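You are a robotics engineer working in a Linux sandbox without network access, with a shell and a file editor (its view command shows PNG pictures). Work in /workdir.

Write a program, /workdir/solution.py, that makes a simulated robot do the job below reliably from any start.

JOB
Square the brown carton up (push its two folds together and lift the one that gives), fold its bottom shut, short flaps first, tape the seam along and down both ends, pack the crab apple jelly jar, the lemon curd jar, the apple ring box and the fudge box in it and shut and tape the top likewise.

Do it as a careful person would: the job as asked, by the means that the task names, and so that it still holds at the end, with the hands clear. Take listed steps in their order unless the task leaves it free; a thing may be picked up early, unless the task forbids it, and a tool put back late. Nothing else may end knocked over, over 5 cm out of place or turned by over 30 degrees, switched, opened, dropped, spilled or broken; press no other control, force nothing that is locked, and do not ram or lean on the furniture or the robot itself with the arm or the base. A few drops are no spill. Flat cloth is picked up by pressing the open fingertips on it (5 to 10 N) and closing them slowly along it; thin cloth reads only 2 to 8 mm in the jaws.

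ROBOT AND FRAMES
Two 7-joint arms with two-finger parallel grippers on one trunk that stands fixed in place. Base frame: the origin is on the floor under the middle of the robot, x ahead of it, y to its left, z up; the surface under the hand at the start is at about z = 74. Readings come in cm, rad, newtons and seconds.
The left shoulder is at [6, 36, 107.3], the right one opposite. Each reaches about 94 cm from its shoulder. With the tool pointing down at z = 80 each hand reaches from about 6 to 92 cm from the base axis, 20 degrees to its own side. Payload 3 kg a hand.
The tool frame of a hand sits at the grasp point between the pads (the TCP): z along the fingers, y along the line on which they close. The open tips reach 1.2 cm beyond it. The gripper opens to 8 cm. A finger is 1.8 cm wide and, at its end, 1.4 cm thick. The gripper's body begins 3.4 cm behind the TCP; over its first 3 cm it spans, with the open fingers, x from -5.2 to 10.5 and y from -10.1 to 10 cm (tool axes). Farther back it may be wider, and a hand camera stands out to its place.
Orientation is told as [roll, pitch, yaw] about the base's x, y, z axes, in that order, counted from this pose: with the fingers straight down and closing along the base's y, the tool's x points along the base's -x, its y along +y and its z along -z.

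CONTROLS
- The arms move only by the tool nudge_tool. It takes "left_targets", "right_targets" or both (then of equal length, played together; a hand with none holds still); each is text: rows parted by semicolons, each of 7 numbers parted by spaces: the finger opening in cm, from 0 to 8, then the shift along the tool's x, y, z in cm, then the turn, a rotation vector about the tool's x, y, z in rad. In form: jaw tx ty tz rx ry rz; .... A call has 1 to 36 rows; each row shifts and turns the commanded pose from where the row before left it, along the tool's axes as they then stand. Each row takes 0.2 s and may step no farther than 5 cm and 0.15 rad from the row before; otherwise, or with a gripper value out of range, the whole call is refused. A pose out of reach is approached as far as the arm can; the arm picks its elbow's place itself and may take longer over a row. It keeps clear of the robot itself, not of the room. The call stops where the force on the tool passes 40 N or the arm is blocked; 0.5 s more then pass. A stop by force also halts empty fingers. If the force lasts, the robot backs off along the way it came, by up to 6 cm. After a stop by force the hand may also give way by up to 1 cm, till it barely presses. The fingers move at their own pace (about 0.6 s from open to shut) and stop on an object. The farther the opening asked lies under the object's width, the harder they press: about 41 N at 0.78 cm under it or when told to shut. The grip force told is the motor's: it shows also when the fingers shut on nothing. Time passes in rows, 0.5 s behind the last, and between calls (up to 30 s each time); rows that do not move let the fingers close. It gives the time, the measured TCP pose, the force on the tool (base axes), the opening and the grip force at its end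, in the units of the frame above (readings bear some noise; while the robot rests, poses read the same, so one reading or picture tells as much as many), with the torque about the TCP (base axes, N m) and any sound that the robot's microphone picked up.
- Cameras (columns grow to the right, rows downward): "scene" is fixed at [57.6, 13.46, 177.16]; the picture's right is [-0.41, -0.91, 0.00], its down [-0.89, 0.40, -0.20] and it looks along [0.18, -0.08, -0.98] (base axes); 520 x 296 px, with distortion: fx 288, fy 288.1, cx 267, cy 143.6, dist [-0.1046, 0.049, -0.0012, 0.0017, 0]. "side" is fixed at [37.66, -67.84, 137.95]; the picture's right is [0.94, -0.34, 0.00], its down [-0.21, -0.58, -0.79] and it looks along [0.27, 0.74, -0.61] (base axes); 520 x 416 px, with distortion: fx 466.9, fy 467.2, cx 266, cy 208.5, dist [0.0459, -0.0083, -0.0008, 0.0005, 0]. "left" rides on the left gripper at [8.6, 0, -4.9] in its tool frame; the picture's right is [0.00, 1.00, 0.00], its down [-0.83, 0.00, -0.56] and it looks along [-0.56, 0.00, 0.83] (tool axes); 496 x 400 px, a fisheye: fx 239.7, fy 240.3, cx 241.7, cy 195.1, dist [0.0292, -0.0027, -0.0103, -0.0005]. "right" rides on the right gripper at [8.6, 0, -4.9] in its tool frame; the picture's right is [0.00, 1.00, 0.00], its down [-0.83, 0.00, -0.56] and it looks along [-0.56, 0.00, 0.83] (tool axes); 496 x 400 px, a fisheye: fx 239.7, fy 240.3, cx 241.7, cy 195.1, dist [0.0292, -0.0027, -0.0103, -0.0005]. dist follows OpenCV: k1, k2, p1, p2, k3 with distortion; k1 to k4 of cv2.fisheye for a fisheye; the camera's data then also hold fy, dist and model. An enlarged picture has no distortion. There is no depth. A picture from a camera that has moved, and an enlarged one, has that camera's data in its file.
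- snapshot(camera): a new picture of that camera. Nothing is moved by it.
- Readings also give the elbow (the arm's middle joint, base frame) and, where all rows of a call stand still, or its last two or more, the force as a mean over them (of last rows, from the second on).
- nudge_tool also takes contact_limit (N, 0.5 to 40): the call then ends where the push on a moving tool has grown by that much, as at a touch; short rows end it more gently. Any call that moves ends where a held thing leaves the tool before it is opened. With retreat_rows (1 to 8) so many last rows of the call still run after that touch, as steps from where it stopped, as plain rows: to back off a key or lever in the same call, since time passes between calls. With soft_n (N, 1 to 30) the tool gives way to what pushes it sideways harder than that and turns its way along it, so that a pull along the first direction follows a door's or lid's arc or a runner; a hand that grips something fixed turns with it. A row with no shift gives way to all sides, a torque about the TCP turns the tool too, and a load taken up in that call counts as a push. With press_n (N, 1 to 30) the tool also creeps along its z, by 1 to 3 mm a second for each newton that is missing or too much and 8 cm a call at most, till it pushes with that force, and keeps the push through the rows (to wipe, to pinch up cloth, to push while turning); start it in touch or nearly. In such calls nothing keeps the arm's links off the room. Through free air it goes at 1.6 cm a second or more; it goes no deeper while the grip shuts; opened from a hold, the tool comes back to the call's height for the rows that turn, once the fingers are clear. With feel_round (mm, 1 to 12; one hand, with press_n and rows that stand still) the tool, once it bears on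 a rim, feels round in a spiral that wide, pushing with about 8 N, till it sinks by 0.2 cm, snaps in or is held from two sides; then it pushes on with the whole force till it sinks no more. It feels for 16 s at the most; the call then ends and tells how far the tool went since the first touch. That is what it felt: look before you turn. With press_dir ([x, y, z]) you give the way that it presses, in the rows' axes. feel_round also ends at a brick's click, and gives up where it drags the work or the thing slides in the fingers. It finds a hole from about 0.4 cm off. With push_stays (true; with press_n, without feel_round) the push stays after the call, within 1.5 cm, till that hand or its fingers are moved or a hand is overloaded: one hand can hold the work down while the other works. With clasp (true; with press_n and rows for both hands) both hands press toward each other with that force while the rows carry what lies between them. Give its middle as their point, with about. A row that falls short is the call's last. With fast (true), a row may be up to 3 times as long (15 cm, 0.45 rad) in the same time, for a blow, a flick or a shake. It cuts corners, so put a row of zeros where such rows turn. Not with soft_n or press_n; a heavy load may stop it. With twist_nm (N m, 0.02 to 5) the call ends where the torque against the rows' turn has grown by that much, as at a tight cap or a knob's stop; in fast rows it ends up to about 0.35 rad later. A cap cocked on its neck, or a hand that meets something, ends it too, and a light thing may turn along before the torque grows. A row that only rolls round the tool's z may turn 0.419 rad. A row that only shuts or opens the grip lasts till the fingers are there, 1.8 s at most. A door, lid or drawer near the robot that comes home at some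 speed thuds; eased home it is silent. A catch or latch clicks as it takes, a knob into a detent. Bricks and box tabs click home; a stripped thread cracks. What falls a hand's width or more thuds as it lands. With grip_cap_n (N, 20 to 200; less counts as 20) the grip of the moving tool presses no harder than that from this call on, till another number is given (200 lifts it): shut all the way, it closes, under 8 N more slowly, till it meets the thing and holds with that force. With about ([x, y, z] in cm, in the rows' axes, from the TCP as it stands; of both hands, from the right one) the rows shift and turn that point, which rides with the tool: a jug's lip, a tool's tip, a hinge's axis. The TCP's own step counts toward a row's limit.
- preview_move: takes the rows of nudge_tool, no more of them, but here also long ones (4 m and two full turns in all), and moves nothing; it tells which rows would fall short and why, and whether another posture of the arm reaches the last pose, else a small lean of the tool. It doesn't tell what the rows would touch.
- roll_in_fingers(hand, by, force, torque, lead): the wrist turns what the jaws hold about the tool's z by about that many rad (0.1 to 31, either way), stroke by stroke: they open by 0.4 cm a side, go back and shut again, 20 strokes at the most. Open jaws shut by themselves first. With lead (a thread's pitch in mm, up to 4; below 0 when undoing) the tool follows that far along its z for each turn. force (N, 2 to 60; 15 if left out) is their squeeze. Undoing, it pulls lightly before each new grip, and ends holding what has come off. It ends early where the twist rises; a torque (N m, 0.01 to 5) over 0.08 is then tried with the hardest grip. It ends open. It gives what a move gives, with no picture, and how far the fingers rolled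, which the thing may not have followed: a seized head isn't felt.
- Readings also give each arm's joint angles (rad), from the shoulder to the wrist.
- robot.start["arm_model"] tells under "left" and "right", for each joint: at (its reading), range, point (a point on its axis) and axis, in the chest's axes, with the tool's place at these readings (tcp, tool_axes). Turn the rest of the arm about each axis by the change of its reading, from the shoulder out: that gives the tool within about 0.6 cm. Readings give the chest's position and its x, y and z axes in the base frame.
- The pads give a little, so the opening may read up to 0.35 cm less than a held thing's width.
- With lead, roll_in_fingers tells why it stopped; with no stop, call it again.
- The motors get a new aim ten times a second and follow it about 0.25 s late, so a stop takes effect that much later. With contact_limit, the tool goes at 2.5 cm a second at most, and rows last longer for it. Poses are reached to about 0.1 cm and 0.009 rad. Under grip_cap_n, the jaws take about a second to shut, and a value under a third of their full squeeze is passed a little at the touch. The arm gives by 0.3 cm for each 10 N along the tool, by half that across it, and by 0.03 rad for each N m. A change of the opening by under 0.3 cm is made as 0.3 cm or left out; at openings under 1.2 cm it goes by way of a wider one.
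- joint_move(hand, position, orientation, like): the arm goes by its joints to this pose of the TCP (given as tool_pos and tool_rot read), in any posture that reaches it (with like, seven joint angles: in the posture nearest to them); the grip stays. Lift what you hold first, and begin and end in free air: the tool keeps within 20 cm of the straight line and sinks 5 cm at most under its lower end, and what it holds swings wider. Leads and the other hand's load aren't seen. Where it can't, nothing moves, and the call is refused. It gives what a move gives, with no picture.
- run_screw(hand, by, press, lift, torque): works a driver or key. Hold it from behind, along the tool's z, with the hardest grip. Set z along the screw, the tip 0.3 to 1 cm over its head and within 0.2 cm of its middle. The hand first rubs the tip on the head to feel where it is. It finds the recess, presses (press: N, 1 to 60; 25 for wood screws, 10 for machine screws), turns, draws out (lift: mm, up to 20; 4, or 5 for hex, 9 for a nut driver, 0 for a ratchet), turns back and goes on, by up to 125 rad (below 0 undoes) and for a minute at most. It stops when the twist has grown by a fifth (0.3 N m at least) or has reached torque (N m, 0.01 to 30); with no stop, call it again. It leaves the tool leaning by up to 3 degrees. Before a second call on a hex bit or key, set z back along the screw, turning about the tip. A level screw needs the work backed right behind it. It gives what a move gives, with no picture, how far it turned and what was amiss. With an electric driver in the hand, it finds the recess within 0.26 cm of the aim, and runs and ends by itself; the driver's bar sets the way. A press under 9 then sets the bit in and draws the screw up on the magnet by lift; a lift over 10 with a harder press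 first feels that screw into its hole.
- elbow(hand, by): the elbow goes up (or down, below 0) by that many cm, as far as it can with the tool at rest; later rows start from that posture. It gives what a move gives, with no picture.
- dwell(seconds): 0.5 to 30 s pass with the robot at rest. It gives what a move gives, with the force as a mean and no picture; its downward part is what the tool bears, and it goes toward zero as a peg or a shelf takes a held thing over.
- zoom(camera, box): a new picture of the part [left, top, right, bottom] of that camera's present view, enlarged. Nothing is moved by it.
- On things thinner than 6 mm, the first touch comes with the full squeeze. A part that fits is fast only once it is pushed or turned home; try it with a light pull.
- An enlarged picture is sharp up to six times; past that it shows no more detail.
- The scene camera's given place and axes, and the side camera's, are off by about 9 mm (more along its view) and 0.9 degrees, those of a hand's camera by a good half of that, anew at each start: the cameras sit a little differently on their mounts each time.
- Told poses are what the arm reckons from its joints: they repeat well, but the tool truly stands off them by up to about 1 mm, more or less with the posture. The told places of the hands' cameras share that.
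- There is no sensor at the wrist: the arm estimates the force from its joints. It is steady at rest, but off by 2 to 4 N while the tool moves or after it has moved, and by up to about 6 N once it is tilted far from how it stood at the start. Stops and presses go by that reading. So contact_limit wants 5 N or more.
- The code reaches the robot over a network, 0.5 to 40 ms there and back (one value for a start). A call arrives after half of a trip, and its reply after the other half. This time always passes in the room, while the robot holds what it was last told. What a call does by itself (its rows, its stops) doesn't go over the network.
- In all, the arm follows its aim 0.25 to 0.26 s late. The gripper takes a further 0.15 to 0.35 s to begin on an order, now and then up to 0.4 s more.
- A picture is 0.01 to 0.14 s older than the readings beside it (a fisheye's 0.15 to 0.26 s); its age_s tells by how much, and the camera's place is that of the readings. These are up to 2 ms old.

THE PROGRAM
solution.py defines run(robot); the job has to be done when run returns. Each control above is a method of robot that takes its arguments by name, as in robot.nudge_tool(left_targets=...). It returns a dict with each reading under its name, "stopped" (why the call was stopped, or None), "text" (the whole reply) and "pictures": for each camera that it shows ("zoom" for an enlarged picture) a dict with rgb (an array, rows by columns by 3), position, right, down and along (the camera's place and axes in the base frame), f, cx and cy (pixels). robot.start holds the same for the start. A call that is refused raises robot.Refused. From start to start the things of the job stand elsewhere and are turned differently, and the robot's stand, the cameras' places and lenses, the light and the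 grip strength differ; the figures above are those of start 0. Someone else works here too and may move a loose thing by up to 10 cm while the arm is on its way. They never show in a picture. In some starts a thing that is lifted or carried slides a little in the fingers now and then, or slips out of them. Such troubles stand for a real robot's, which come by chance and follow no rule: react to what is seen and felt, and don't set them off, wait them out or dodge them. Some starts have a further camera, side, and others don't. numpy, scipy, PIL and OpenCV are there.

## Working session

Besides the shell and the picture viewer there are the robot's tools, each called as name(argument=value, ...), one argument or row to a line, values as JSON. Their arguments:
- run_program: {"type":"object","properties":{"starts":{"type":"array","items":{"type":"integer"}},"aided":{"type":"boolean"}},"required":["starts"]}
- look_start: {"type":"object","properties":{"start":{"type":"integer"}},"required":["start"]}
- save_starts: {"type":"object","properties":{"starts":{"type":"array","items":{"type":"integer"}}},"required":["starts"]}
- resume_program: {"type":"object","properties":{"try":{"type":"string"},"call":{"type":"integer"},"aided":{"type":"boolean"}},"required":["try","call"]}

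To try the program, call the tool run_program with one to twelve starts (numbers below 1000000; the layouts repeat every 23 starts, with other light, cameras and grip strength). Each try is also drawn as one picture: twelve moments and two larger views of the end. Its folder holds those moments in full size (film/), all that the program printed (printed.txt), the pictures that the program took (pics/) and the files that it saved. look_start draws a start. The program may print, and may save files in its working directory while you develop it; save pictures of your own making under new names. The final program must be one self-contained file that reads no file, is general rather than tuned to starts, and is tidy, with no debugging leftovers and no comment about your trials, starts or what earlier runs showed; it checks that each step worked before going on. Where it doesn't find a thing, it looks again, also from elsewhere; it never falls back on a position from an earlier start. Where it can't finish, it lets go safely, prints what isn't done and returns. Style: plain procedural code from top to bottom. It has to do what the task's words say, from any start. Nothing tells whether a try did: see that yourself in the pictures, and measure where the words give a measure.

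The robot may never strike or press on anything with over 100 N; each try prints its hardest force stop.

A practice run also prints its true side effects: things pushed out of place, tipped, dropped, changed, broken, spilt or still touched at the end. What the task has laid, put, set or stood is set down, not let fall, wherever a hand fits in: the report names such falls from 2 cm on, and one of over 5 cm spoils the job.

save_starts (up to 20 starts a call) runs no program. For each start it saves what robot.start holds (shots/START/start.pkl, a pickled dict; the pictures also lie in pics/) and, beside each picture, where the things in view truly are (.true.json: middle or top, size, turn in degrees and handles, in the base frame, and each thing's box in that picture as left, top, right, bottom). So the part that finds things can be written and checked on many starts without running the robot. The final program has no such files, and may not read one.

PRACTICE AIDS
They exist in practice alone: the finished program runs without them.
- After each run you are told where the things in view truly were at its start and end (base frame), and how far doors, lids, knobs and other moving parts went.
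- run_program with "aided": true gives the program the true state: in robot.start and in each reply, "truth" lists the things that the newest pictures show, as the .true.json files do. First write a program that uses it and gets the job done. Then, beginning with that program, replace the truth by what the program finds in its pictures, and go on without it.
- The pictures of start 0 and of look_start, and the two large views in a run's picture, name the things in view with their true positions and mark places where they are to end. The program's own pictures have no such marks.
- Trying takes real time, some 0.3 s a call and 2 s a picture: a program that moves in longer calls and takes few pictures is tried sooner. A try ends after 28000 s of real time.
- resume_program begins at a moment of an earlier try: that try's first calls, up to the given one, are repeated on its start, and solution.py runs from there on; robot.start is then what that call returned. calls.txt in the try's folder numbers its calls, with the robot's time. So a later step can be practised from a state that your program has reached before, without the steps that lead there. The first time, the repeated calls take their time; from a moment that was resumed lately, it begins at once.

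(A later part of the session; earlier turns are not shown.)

```bash
cd /workdir; ls runs | tail -20; grep -v '   side' runs/075_start130/log.txt | cut -c1-220 | head -150
```

```text
069_start125
069_start126
069_start127
069_start128
070_start109
070_start118
070_start123
070_start125
071_start109
071_start118
071_start125
072_start129
072_start130
072_start131
072_start132
072_start133
072_start134
073_start130
074_start130
075_start130
==== drop 0 0.7
look 6 t381 fallen gun H [67.0, 57.0, 6.2] yaw/pitch/roll [49, 52, -120] | true None  thud thud
look 12 t412 fallen gun H [68.8, 57.9, 4.3] yaw/pitch/roll [48, 52, -98] | true None 
look 13 t418 upright [67.3, -1.3, 32.8, -1.3, 87.1, 51.5, 87.7, 51.9] err [0.1, 0.0, 0.0, -0.0, -0.9, -1.2, -0.3, -0.7] [0.67, 0.67] 
fetch left room 34.0 stretch 0.0
end grip t433 l F[0, 0, -2] d[-0.05, 0.01, -0.09] g0.00 r F[1, 1, -2] d[0.01, -0.04, 0.0] g7.99 
Trouble: the handle is not between the fingers
look 19 t465 fallen gun H [68.7, 58.1, 5.6] yaw/pitch/roll [49, 51, -105] | true None 
look 20 t470 upright [67.3, -1.3, 32.8, -1.3, 87.3, 51.5, 87.7, 52.0] err [0.1, 0.0, 0.0, 0.0, -0.7, -1.2, -0.3, -0.6] [0.67, 0.67] 
fetch left room 33.0 stretch 0.0
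end grip t484 l F[1, 1, 0] d[-0.02, 0.12, 0.19] g0.00 r F[-2, 2, 0] d[-0.04, 0.03, -0.02] g7.99 
Trouble: the handle is not between the fingers
Trouble: the tape gun is not to be found
look 35 t567 fallen gun H [69.6, 58.7, 3.4] yaw/pitch/roll [33, 66, -166] | true None 
look 36 t575 upright [67.3, -1.4, 32.8, -1.3, 86.4, 51.5, 87.1, 52.1] err [0.1, -0.0, 0.1, -0.0, -1.6, -1.2, -0.9, -0.5] [0.66, 0.66] 
fetch left room 31.2 stretch 0.0
end grip t591 l F[2, 0, 5] d[0.09, -0.1, 0.15] g0.00 r F[2, 1, -2] d[-0.08, -0.02, -0.01] g7.99 
Trouble: the handle is not between the fingers
look 45 t638 fallen gun H [64.4, 55.6, 13.9] yaw/pitch/roll [49, 52, 77] | true None 
look 46 t644 upright [67.3, -1.3, 32.8, -1.3, 86.8, 51.4, 87.4, 51.9] err [0.1, 0.0, 0.1, 0.0, -1.2, -1.3, -0.6, -0.7] [0.66, 0.66] 
fetch left room 33.6 stretch 0.0
end grip t658 l F[-1, 0, 1] d[-0.01, 0.08, -0.04] g0.00 r F[0, -1, -1] d[0.02, -0.01, -0.06] g7.99 
Trouble: the handle is not between the fingers
look 55 t703 fallen gun H [63.3, 54.0, 13.7] yaw/pitch/roll [49, 39, 78] | true None 
look 56 t708 upright [67.3, -1.3, 32.8, -1.2, 86.7, 51.3, 87.1, 51.8] err [0.1, 0.0, 0.0, 0.1, -1.3, -1.4, -0.9, -0.8] [0.66, 0.66] 
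fetch left room 32.9 stretch 0.0
end grip t723 l F[-1, 0, -1] d[0.06, -0.03, -0.02] g0.00 r F[-1, 1, -1] d[-0.03, 0.01, 0.01] g7.99 
Trouble: the handle is not between the fingers
look 62 t754 fallen gun H [68.6, 60.9, 5.0] yaw/pitch/roll [56, 55, 47] | true None 
look 63 t760 upright [67.3, -1.3, 32.8, -1.3, 86.1, 51.4, 87.6, 52.0] err [0.1, 0.0, 0.0, 0.0, -1.9, -1.3, -0.4, -0.6] [0.66, 0.66] 
fetch left room 32.4 stretch 0.0
end grip t774 l F[0, 2, -1] d[-0.02, 0.1, 0.01] g0.00 r F[-1, 0, -1] d[-0.03, 0.0, 0.0] g7.99 
Trouble: the handle is not between the fingers
look 75 t834 fallen gun H [63.8, 56.0, 14.3] yaw/pitch/roll [47, 53, 65] | true None 
look 76 t840 upright [67.3, -1.3, 32.8, -1.2, 86.4, 51.3, 87.9, 51.8] err [0.1, 0.0, 0.0, 0.1, -1.6, -1.4, -0.1, -0.8] [0.66, 0.66] 
fetch left room 33.0 stretch 0.0
end grip t858 l F[0, 1, -1] d[-0.01, 0.0, -0.16] g0.00 r F[1, -1, -1] d[0.01, 0.01, -0.01] g7.99 
Trouble: the handle is not between the fingers
look 85 t902 fallen gun H [64.6, 55.7, 13.3] yaw/pitch/roll [50, 50, 75] | true None 
look 86 t908 upright [67.3, -1.3, 32.7, -1.3, 86.4, 51.4, 87.1, 51.9] err [0.1, 0.0, 0.0, 0.1, -1.6, -1.3, -0.9, -0.7] [0.67, 0.66] 
fetch left room 33.2 stretch 0.0
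end grip t922 l F[-1, 0, -1] d[-0.08, 0.02, -0.08] g0.00 r F[1, 1, -2] d[0.03, 0.08, -0.02] g7.99 
Trouble: the handle is not between the fingers
look 95 t967 fallen gun H [64.0, 54.7, 13.7] yaw/pitch/roll [51, 50, 74] | true None 
look 96 t972 upright [67.3, -1.3, 32.8, -1.3, 86.3, 51.3, 87.6, 51.8] err [0.1, 0.0, 0.0, 0.1, -1.7, -1.4, -0.4, -0.8] [0.66, 0.65] 
fetch left room 32.4 stretch 0.0
end grip t987 l F[-2, 0, -2] d[0.03, -0.07, -0.05] g0.00 r F[0, 1, -1] d[-0.05, 0.0, 0.02] g7.99 
Trouble: the handle is not between the fingers
look 105 t1031 fallen gun H [63.4, 54.3, 13.2] yaw/pitch/roll [52, 41, 61] | true None 
look 106 t1036 upright [67.3, -1.3, 32.7, -1.3, 86.5, 51.4, 86.9, 51.9] err [0.1, 0.0, 0.0, 0.0, -1.5, -1.3, -1.1, -0.7] [0.67, 0.67] 
fetch left room 30.7 stretch 0.0
end grip t1051 l F[0, 0, 0] d[-0.04, 0.01, -0.1] g0.00 r F[1, 0, -2] d[0.03, 0.01, -0.01] g7.99 
Trouble: the handle is not between the fingers
Stopped the tape gun cannot be put back
```

```bash
cd /workdir; wc -l src/*; cat src/a_motion.py
```

```text
  302 src/a_motion.py
  286 src/b2_find.py
  237 src/b_vision.py
  750 src/c_steps.py
  136 src/dbg.py
   32 src/main.py
    2 src/mk.sh
   13 src/t1.py
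   10 src/t10.py
   28 src/t11.py
    9 src/t12.py
   25 src/t13.py
   14 src/t2.py
   16 src/t3.py
   16 src/t4.py
   11 src/t5.py
   12 src/t6.py
   19 src/t7.py
   19 src/t8.py
   10 src/t9.py
 1947 total
import contextlib
import itertools
import math
import warnings

import cv2
import numpy as np
from scipy.ndimage import binary_fill_holes
from scipy.spatial import ConvexHull
from scipy.spatial.transform import Rotation as Rot

warnings.filterwarnings('ignore', message='Gimbal lock')

# Lengths are in cm and angles in degrees. A pose is (position, 3 x 3 matrix of the tool's axes).
HANDS = ('left', 'right')
SIDE = {'left': 1, 'right': -1}
UP = np.array([0.0, 0.0, 1.0])
DOWN = np.diag([-1.0, 1.0, -1.0])
TABLE = 74.0
TIP = 1.2                   # how far the fingertips reach beyond the TCP
FINGER = 0.88               # half of a finger's width
BODY = 3.4                  # how far behind the TCP the gripper's body begins
UNDERSIDE = np.array([[2.5, y, -BODY] for y in range(-10, 11, 5)] + [[7.3, 0, -4.7], [10.5, 0, -4.7]])     # of a hand that leans
HAND = np.array([[x, y, -BODY] for x in (-2.5, 2.5) for y in range(-10, 11, 5)] + [[-5.2, 0, -4.3], [7.3, 0, -4.7], [10.5, 0, -4.7], [0, -4.4, TIP], [0, 4.4, TIP]])
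EASY_REACH = 77.0           # up to here from its shoulder a hand takes things from straight above

# The carton. Its place is (x, y, yaw of its length); its flaps are counted from upright, inward.
LONG, SHORT, WALL, FLAP, CARD = 21.0, 15.0, 9.6, 7.5, 0.35
STEP, SLOT = 0.4, 0.3       # the short flaps are hinged so much lower; all flaps are so much narrower at each side
FLAT = 2.0                  # how far it gapes when flat
LYING, ON_FLAPS, ON_BASE = 0.0, 17.05, 9.8      # how it stands: the height of its upper hinges, if it has any

# The tape gun, in its own frame: x from the handle to the roller, y toward the roll, z up as it lies on the table.
GUN = 'tape gun'
HANDLE = 2.2                # its handle's thickness
GUN_AXIS = 2.9              # height of its middle plane as it lies
ROLL_AT, ROLLER_AT, ROLLER = np.array([13.1, 2.6, 0.0]), np.array([23.55, -3.35, 0.0]), 1.2
GRIP_AT = np.array([5.0, 0.0, 0.35])
END_AT, HANG = -4.3, 28.5   # where its handle's end is gripped, and how far it hangs down from there
GUN_TILT = 30.0             # so tilted, the hand's body rests on the handle and the gun cannot droop

# The goods, each with the hand that takes it and its spot in the carton (along, across).
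GOODS = {
    'crab apple jelly jar': dict(size=(5.0, 5.0, 6.2), colour='red', hand='left', spot=(-5.4, -4.0)),
    'lemon curd jar': dict(size=(5.0, 5.0, 6.2), colour='yellow', hand='right', spot=(4.6, 4.1)),
    'apple ring box': dict(size=(7.5, 4.0, 6.0), colour='green', hand='left', spot=(4.6, -2.8)),
    'fudge box': dict(size=(7.0, 4.5, 4.0), colour='purple', hand='right', spot=(-5.0, 2.9)),
}

S = {}                      # the robot, its newest readings, what it was last told and what it has found


class Failed(Exception):
    """A step did not work."""


# ---------------------------------------------------------------- geometry

def unit(v):
    v = np.asarray(v, float)
    return v / np.linalg.norm(v)


def sin(deg):
    return np.sin(np.radians(deg))


def cos(deg):
    return np.cos(np.radians(deg))


def rot(axis, deg):
    return Rot.from_rotvec(unit(axis) * math.radians(deg)).as_matrix()


def wrap(deg, period=360):
    return (deg + period / 2) % period - period / 2


def heading(deg):
    return np.array([cos(deg), sin(deg), 0.0])


def bearing(v):
    return math.degrees(math.atan2(v[1], v[0]))


def down(yaw):
    return rot(UP, yaw) @ DOWN


def frame(z, y):
    z = unit(z)
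    y = unit(np.asarray(y, float) - z * (np.asarray(y, float) @ z))
    return np.column_stack([np.cross(y, z), y, z])


def at(place, a, b, z):
    """The point a along and b across a place (x, y, yaw), z above the table."""
    return np.array([place[0], place[1], TABLE + z]) + a * heading(place[2]) + b * heading(place[2] + 90)


def shoulder(hand):
    return np.array([6.0, 36.0 * SIDE[hand], 107.3])


# ---------------------------------------------------------------- moving the arms

def call(control, **arguments):
    try:
        S['now'] = getattr(S['robot'], control)(**arguments)
    except S['robot'].Refused as refusal:
        raise Failed('the robot refused: %s' % refusal)
    S['heard'] += ' '.join(line for line in S['now']['text'].split('\n') if 'heard' in line)
    return S['now']


def pose(hand):
    now = S['now']
    return np.array(now[hand + '_tool_pos'], float), Rot.from_euler('xyz', now[hand + '_tool_rot']).as_matrix() @ DOWN


def force(hand):
    return np.array(S['now'][hand + '_contact_force'], float)


def gap(hand):
    return S['now'][hand + '_finger_gap']


def holds(hand):
    return S['jaw'][hand] == 0 and gap(hand) > 1.5


def wait(seconds):
    call('dwell', seconds=seconds)


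def setup(robot):
    S.update(robot=robot, heard='', at={}, put_back={}, fallen=set(), size={name: good['size'] for name, good in GOODS.items()})
    wait(0.5)
    S['cmd'] = {h: pose(h) for h in HANDS}
    S['jaw'] = {h: 8.0 for h in HANDS}


def rows(hand, poses):
    p0, r0 = S['cmd'][hand]
    out = []
    for p, r in poses:
        out.append('%.2f %.4f %.4f %.4f %.5f %.5f %.5f' % (
            S['jaw'][hand], *(r0.T @ (p - p0)), *Rot.from_matrix(r0.T @ r).as_rotvec()))
        p0, r0 = p, r
    return '; '.join(out)


def follow(paths, step=4.0, turn=0.14, jaw=None, **options):
    """Play the hands' paths (equally long lists of poses) together, in rows of at most step cm and turn rad."""
    for hand in paths:
        if jaw is not None:
            S['jaw'][hand] = jaw
    dense = {h: [] for h in paths}
    last = {h: S['cmd'][h] for h in paths}
    for goals in zip(*paths.values()):
        goal = dict(zip(paths, goals))
        spin = {h: Rot.from_matrix(last[h][1].T @ goal[h][1]).as_rotvec() for h in paths}
        n = math.ceil(max(max(np.linalg.norm(goal[h][0] - last[h][0]) / step, np.linalg.norm(spin[h]) / turn, 0.5)
                          for h in paths) - 1e-6)
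        for h in paths:
            dense[h] += [(last[h][0] + (goal[h][0] - last[h][0]) * k / n,
                          last[h][1] @ Rot.from_rotvec(spin[h] * k / n).as_matrix()) for k in range(1, n + 1)]
        last = goal
    for i in range(0, len(dense[hand]), 36):
        part = {h: dense[h][i:i + 36] for h in paths}
        reply = call('nudge_tool', **{h + '_targets': rows(h, part[h]) for h in paths}, **options)
        short = [line for line in reply['text'].split('\n') if 'short' in line]
        for h in paths:
            off = np.linalg.norm(pose(h)[0] - part[h][-1][0]) > 2.0
            S['cmd'][h] = pose(h) if reply['stopped'] or short or off else part[h][-1]
        if reply['stopped'] and 'contact_limit' in options:
            break
        if reply['stopped'] or short:
            raise Failed('a move did not finish: %s' % (reply['stopped'] or short[0]))
    return reply


def go(hand, *poses, **options):
    return follow({hand: poses or [S['cmd'][hand]]}, **options)


def approach(paths, step=1.0):
    """Play paths on which the hands should meet nothing, and stop at once if they do."""
    if follow(paths, step=step, contact_limit=12)['stopped']:
        raise Failed('a hand met something on its way')


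def both(poses, values, **options):
    """Move both hands through poses(side, value) for each of the values."""
    return follow({h: [poses(SIDE[h], v) for v in values] for h in HANDS}, **options)


def shifted(hand, by):
    p, r = S['cmd'][hand]
    return p + by, r


def lean_and_yaw(hand, p, r):
    """Split an orientation into a lean and the yaw by which the wrist gets there."""
    axis = np.cross(-UP, r[:, 2])
    lean = axis / (np.linalg.norm(axis) + 1e-12) * math.acos(np.clip(-r[2, 2], -1, 1))
    yaw = bearing(-(Rot.from_rotvec(-lean).as_matrix() @ r)[:, 0])
    middle = bearing(p - shoulder(hand)) - 57 * SIDE[hand]
    return lean, middle + wrap(yaw - middle)


def arc(hand, goal, n=8):
    """A straight path to a pose on which the wrist turns the way that it has room for."""
    start = S['cmd'][hand]
    (lean0, yaw0), (lean1, yaw1) = lean_and_yaw(hand, *start), lean_and_yaw(hand, *goal)
    return [(start[0] + (goal[0] - start[0]) * t,
             Rot.from_rotvec(lean0 + (lean1 - lean0) * t).as_matrix() @ down(yaw0 + (yaw1 - yaw0) * t))
            for t in np.arange(1, n + 1) / n]


def stretch(hand, p, r):
    """By how much a pose asks for more than the arm's easy length from shoulder to wrist."""
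    out = p - 20.7 * r[:, 2] - shoulder(hand)
    return max(0.0, math.hypot(out @ r[:, 2], np.linalg.norm(np.cross(out, r[:, 2])) - 8.5) - 70.5)


def within_reach(hand, p, r):
    return p - 1.1 * stretch(hand, p, r) * heading(bearing(p - 20.7 * r[:, 2] - shoulder(hand))), r


def travel(goals, height, **options):
    """Take the hands up to a height over the table, across, and down to their goals."""
    def high(p, r):
        return np.array([p[0], p[1], max(p[2], TABLE + height)]), r

    n = math.ceil(max(abs(lean_and_yaw(h, *g)[1] - lean_and_yaw(h, *S['cmd'][h])[1]) for h, g in goals.items()) / 48 + 0.01)
    paths = {}
    for hand, goal in goals.items():
        start = S['cmd'][hand]
        S['cmd'][hand] = high(*start)
        paths[hand] = [within_reach(hand, *via) for via in [high(*start)] + arc(hand, high(*goal), n)] + [goal]
        S['cmd'][hand] = start
    return follow(paths, **options)


def bear_down(hand, poses, newtons):
    """Step through the poses until the hand bears on something with a force."""
    free = force(hand)[2]
    for goal in poses:
        go(hand, goal, step=0.8)
        if force(hand)[2] - free > newtons:
            return
    raise Failed('the %s hand meets nothing to bear on' % hand)


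def rest(*hands, swing=1.1):
    """Take hands out of the way. With more swing an arm keeps its elbow out from here on, which leaves room for the other."""
    goals = {h: (np.array([56.0, 30.0 * SIDE[h], TABLE + 32]), down(-30 * SIDE[h])) for h in hands or HANDS}
    posture = np.array([0.07 - swing, -0.11 - 0.13 * swing, swing, 2.23, 0.24 * swing, 1.05, -0.4 - 0.19 * swing])
    travel(goals, 30)
    for hand, (p, r) in goals.items():
        for part in (1.0, 0.5, 1.0, 0.3, 1.0):
            joints = np.array(S['now'][hand + '_joint angles'])
            if abs(posture - joints).max() > 0.2:
                with contextlib.suppress(Failed):
                    call('joint_move', hand=hand, position=p.tolist(), orientation=Rot.from_matrix(r @ DOWN).as_euler('xyz').tolist(),
                         like=(joints + part * (posture - joints)).tolist())
                S['cmd'][hand] = pose(hand)


def back_off():
    """Lift both hands off whatever they bear on. A hand that carries something keeps it."""
    for hand in HANDS:
        try:
            p, r = S['cmd'][hand] = pose(hand)
            if not holds(hand):
                go(hand, jaw=min(8.0, gap(hand) + 2))
                p = p - 2.5 * r[:, 2]
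            go(hand, (p, r), within_reach(hand, p + UP * np.clip(TABLE + 30 - p[2], 3, 14), r), step=1.5)
        except Failed as trouble:
            print('The %s hand is not clear: %s' % (hand, trouble))


def attempt(action, *arguments):
    """Tell whether an action ran to its end; if not, the hands back off."""
    try:
        action(*arguments)
    except Failed as trouble:
        print('Trouble: %s' % trouble)
        back_off()
        return False
    return True


def tries(failure, count=3):
    yield from range(count)
    raise Failed(failure)
```

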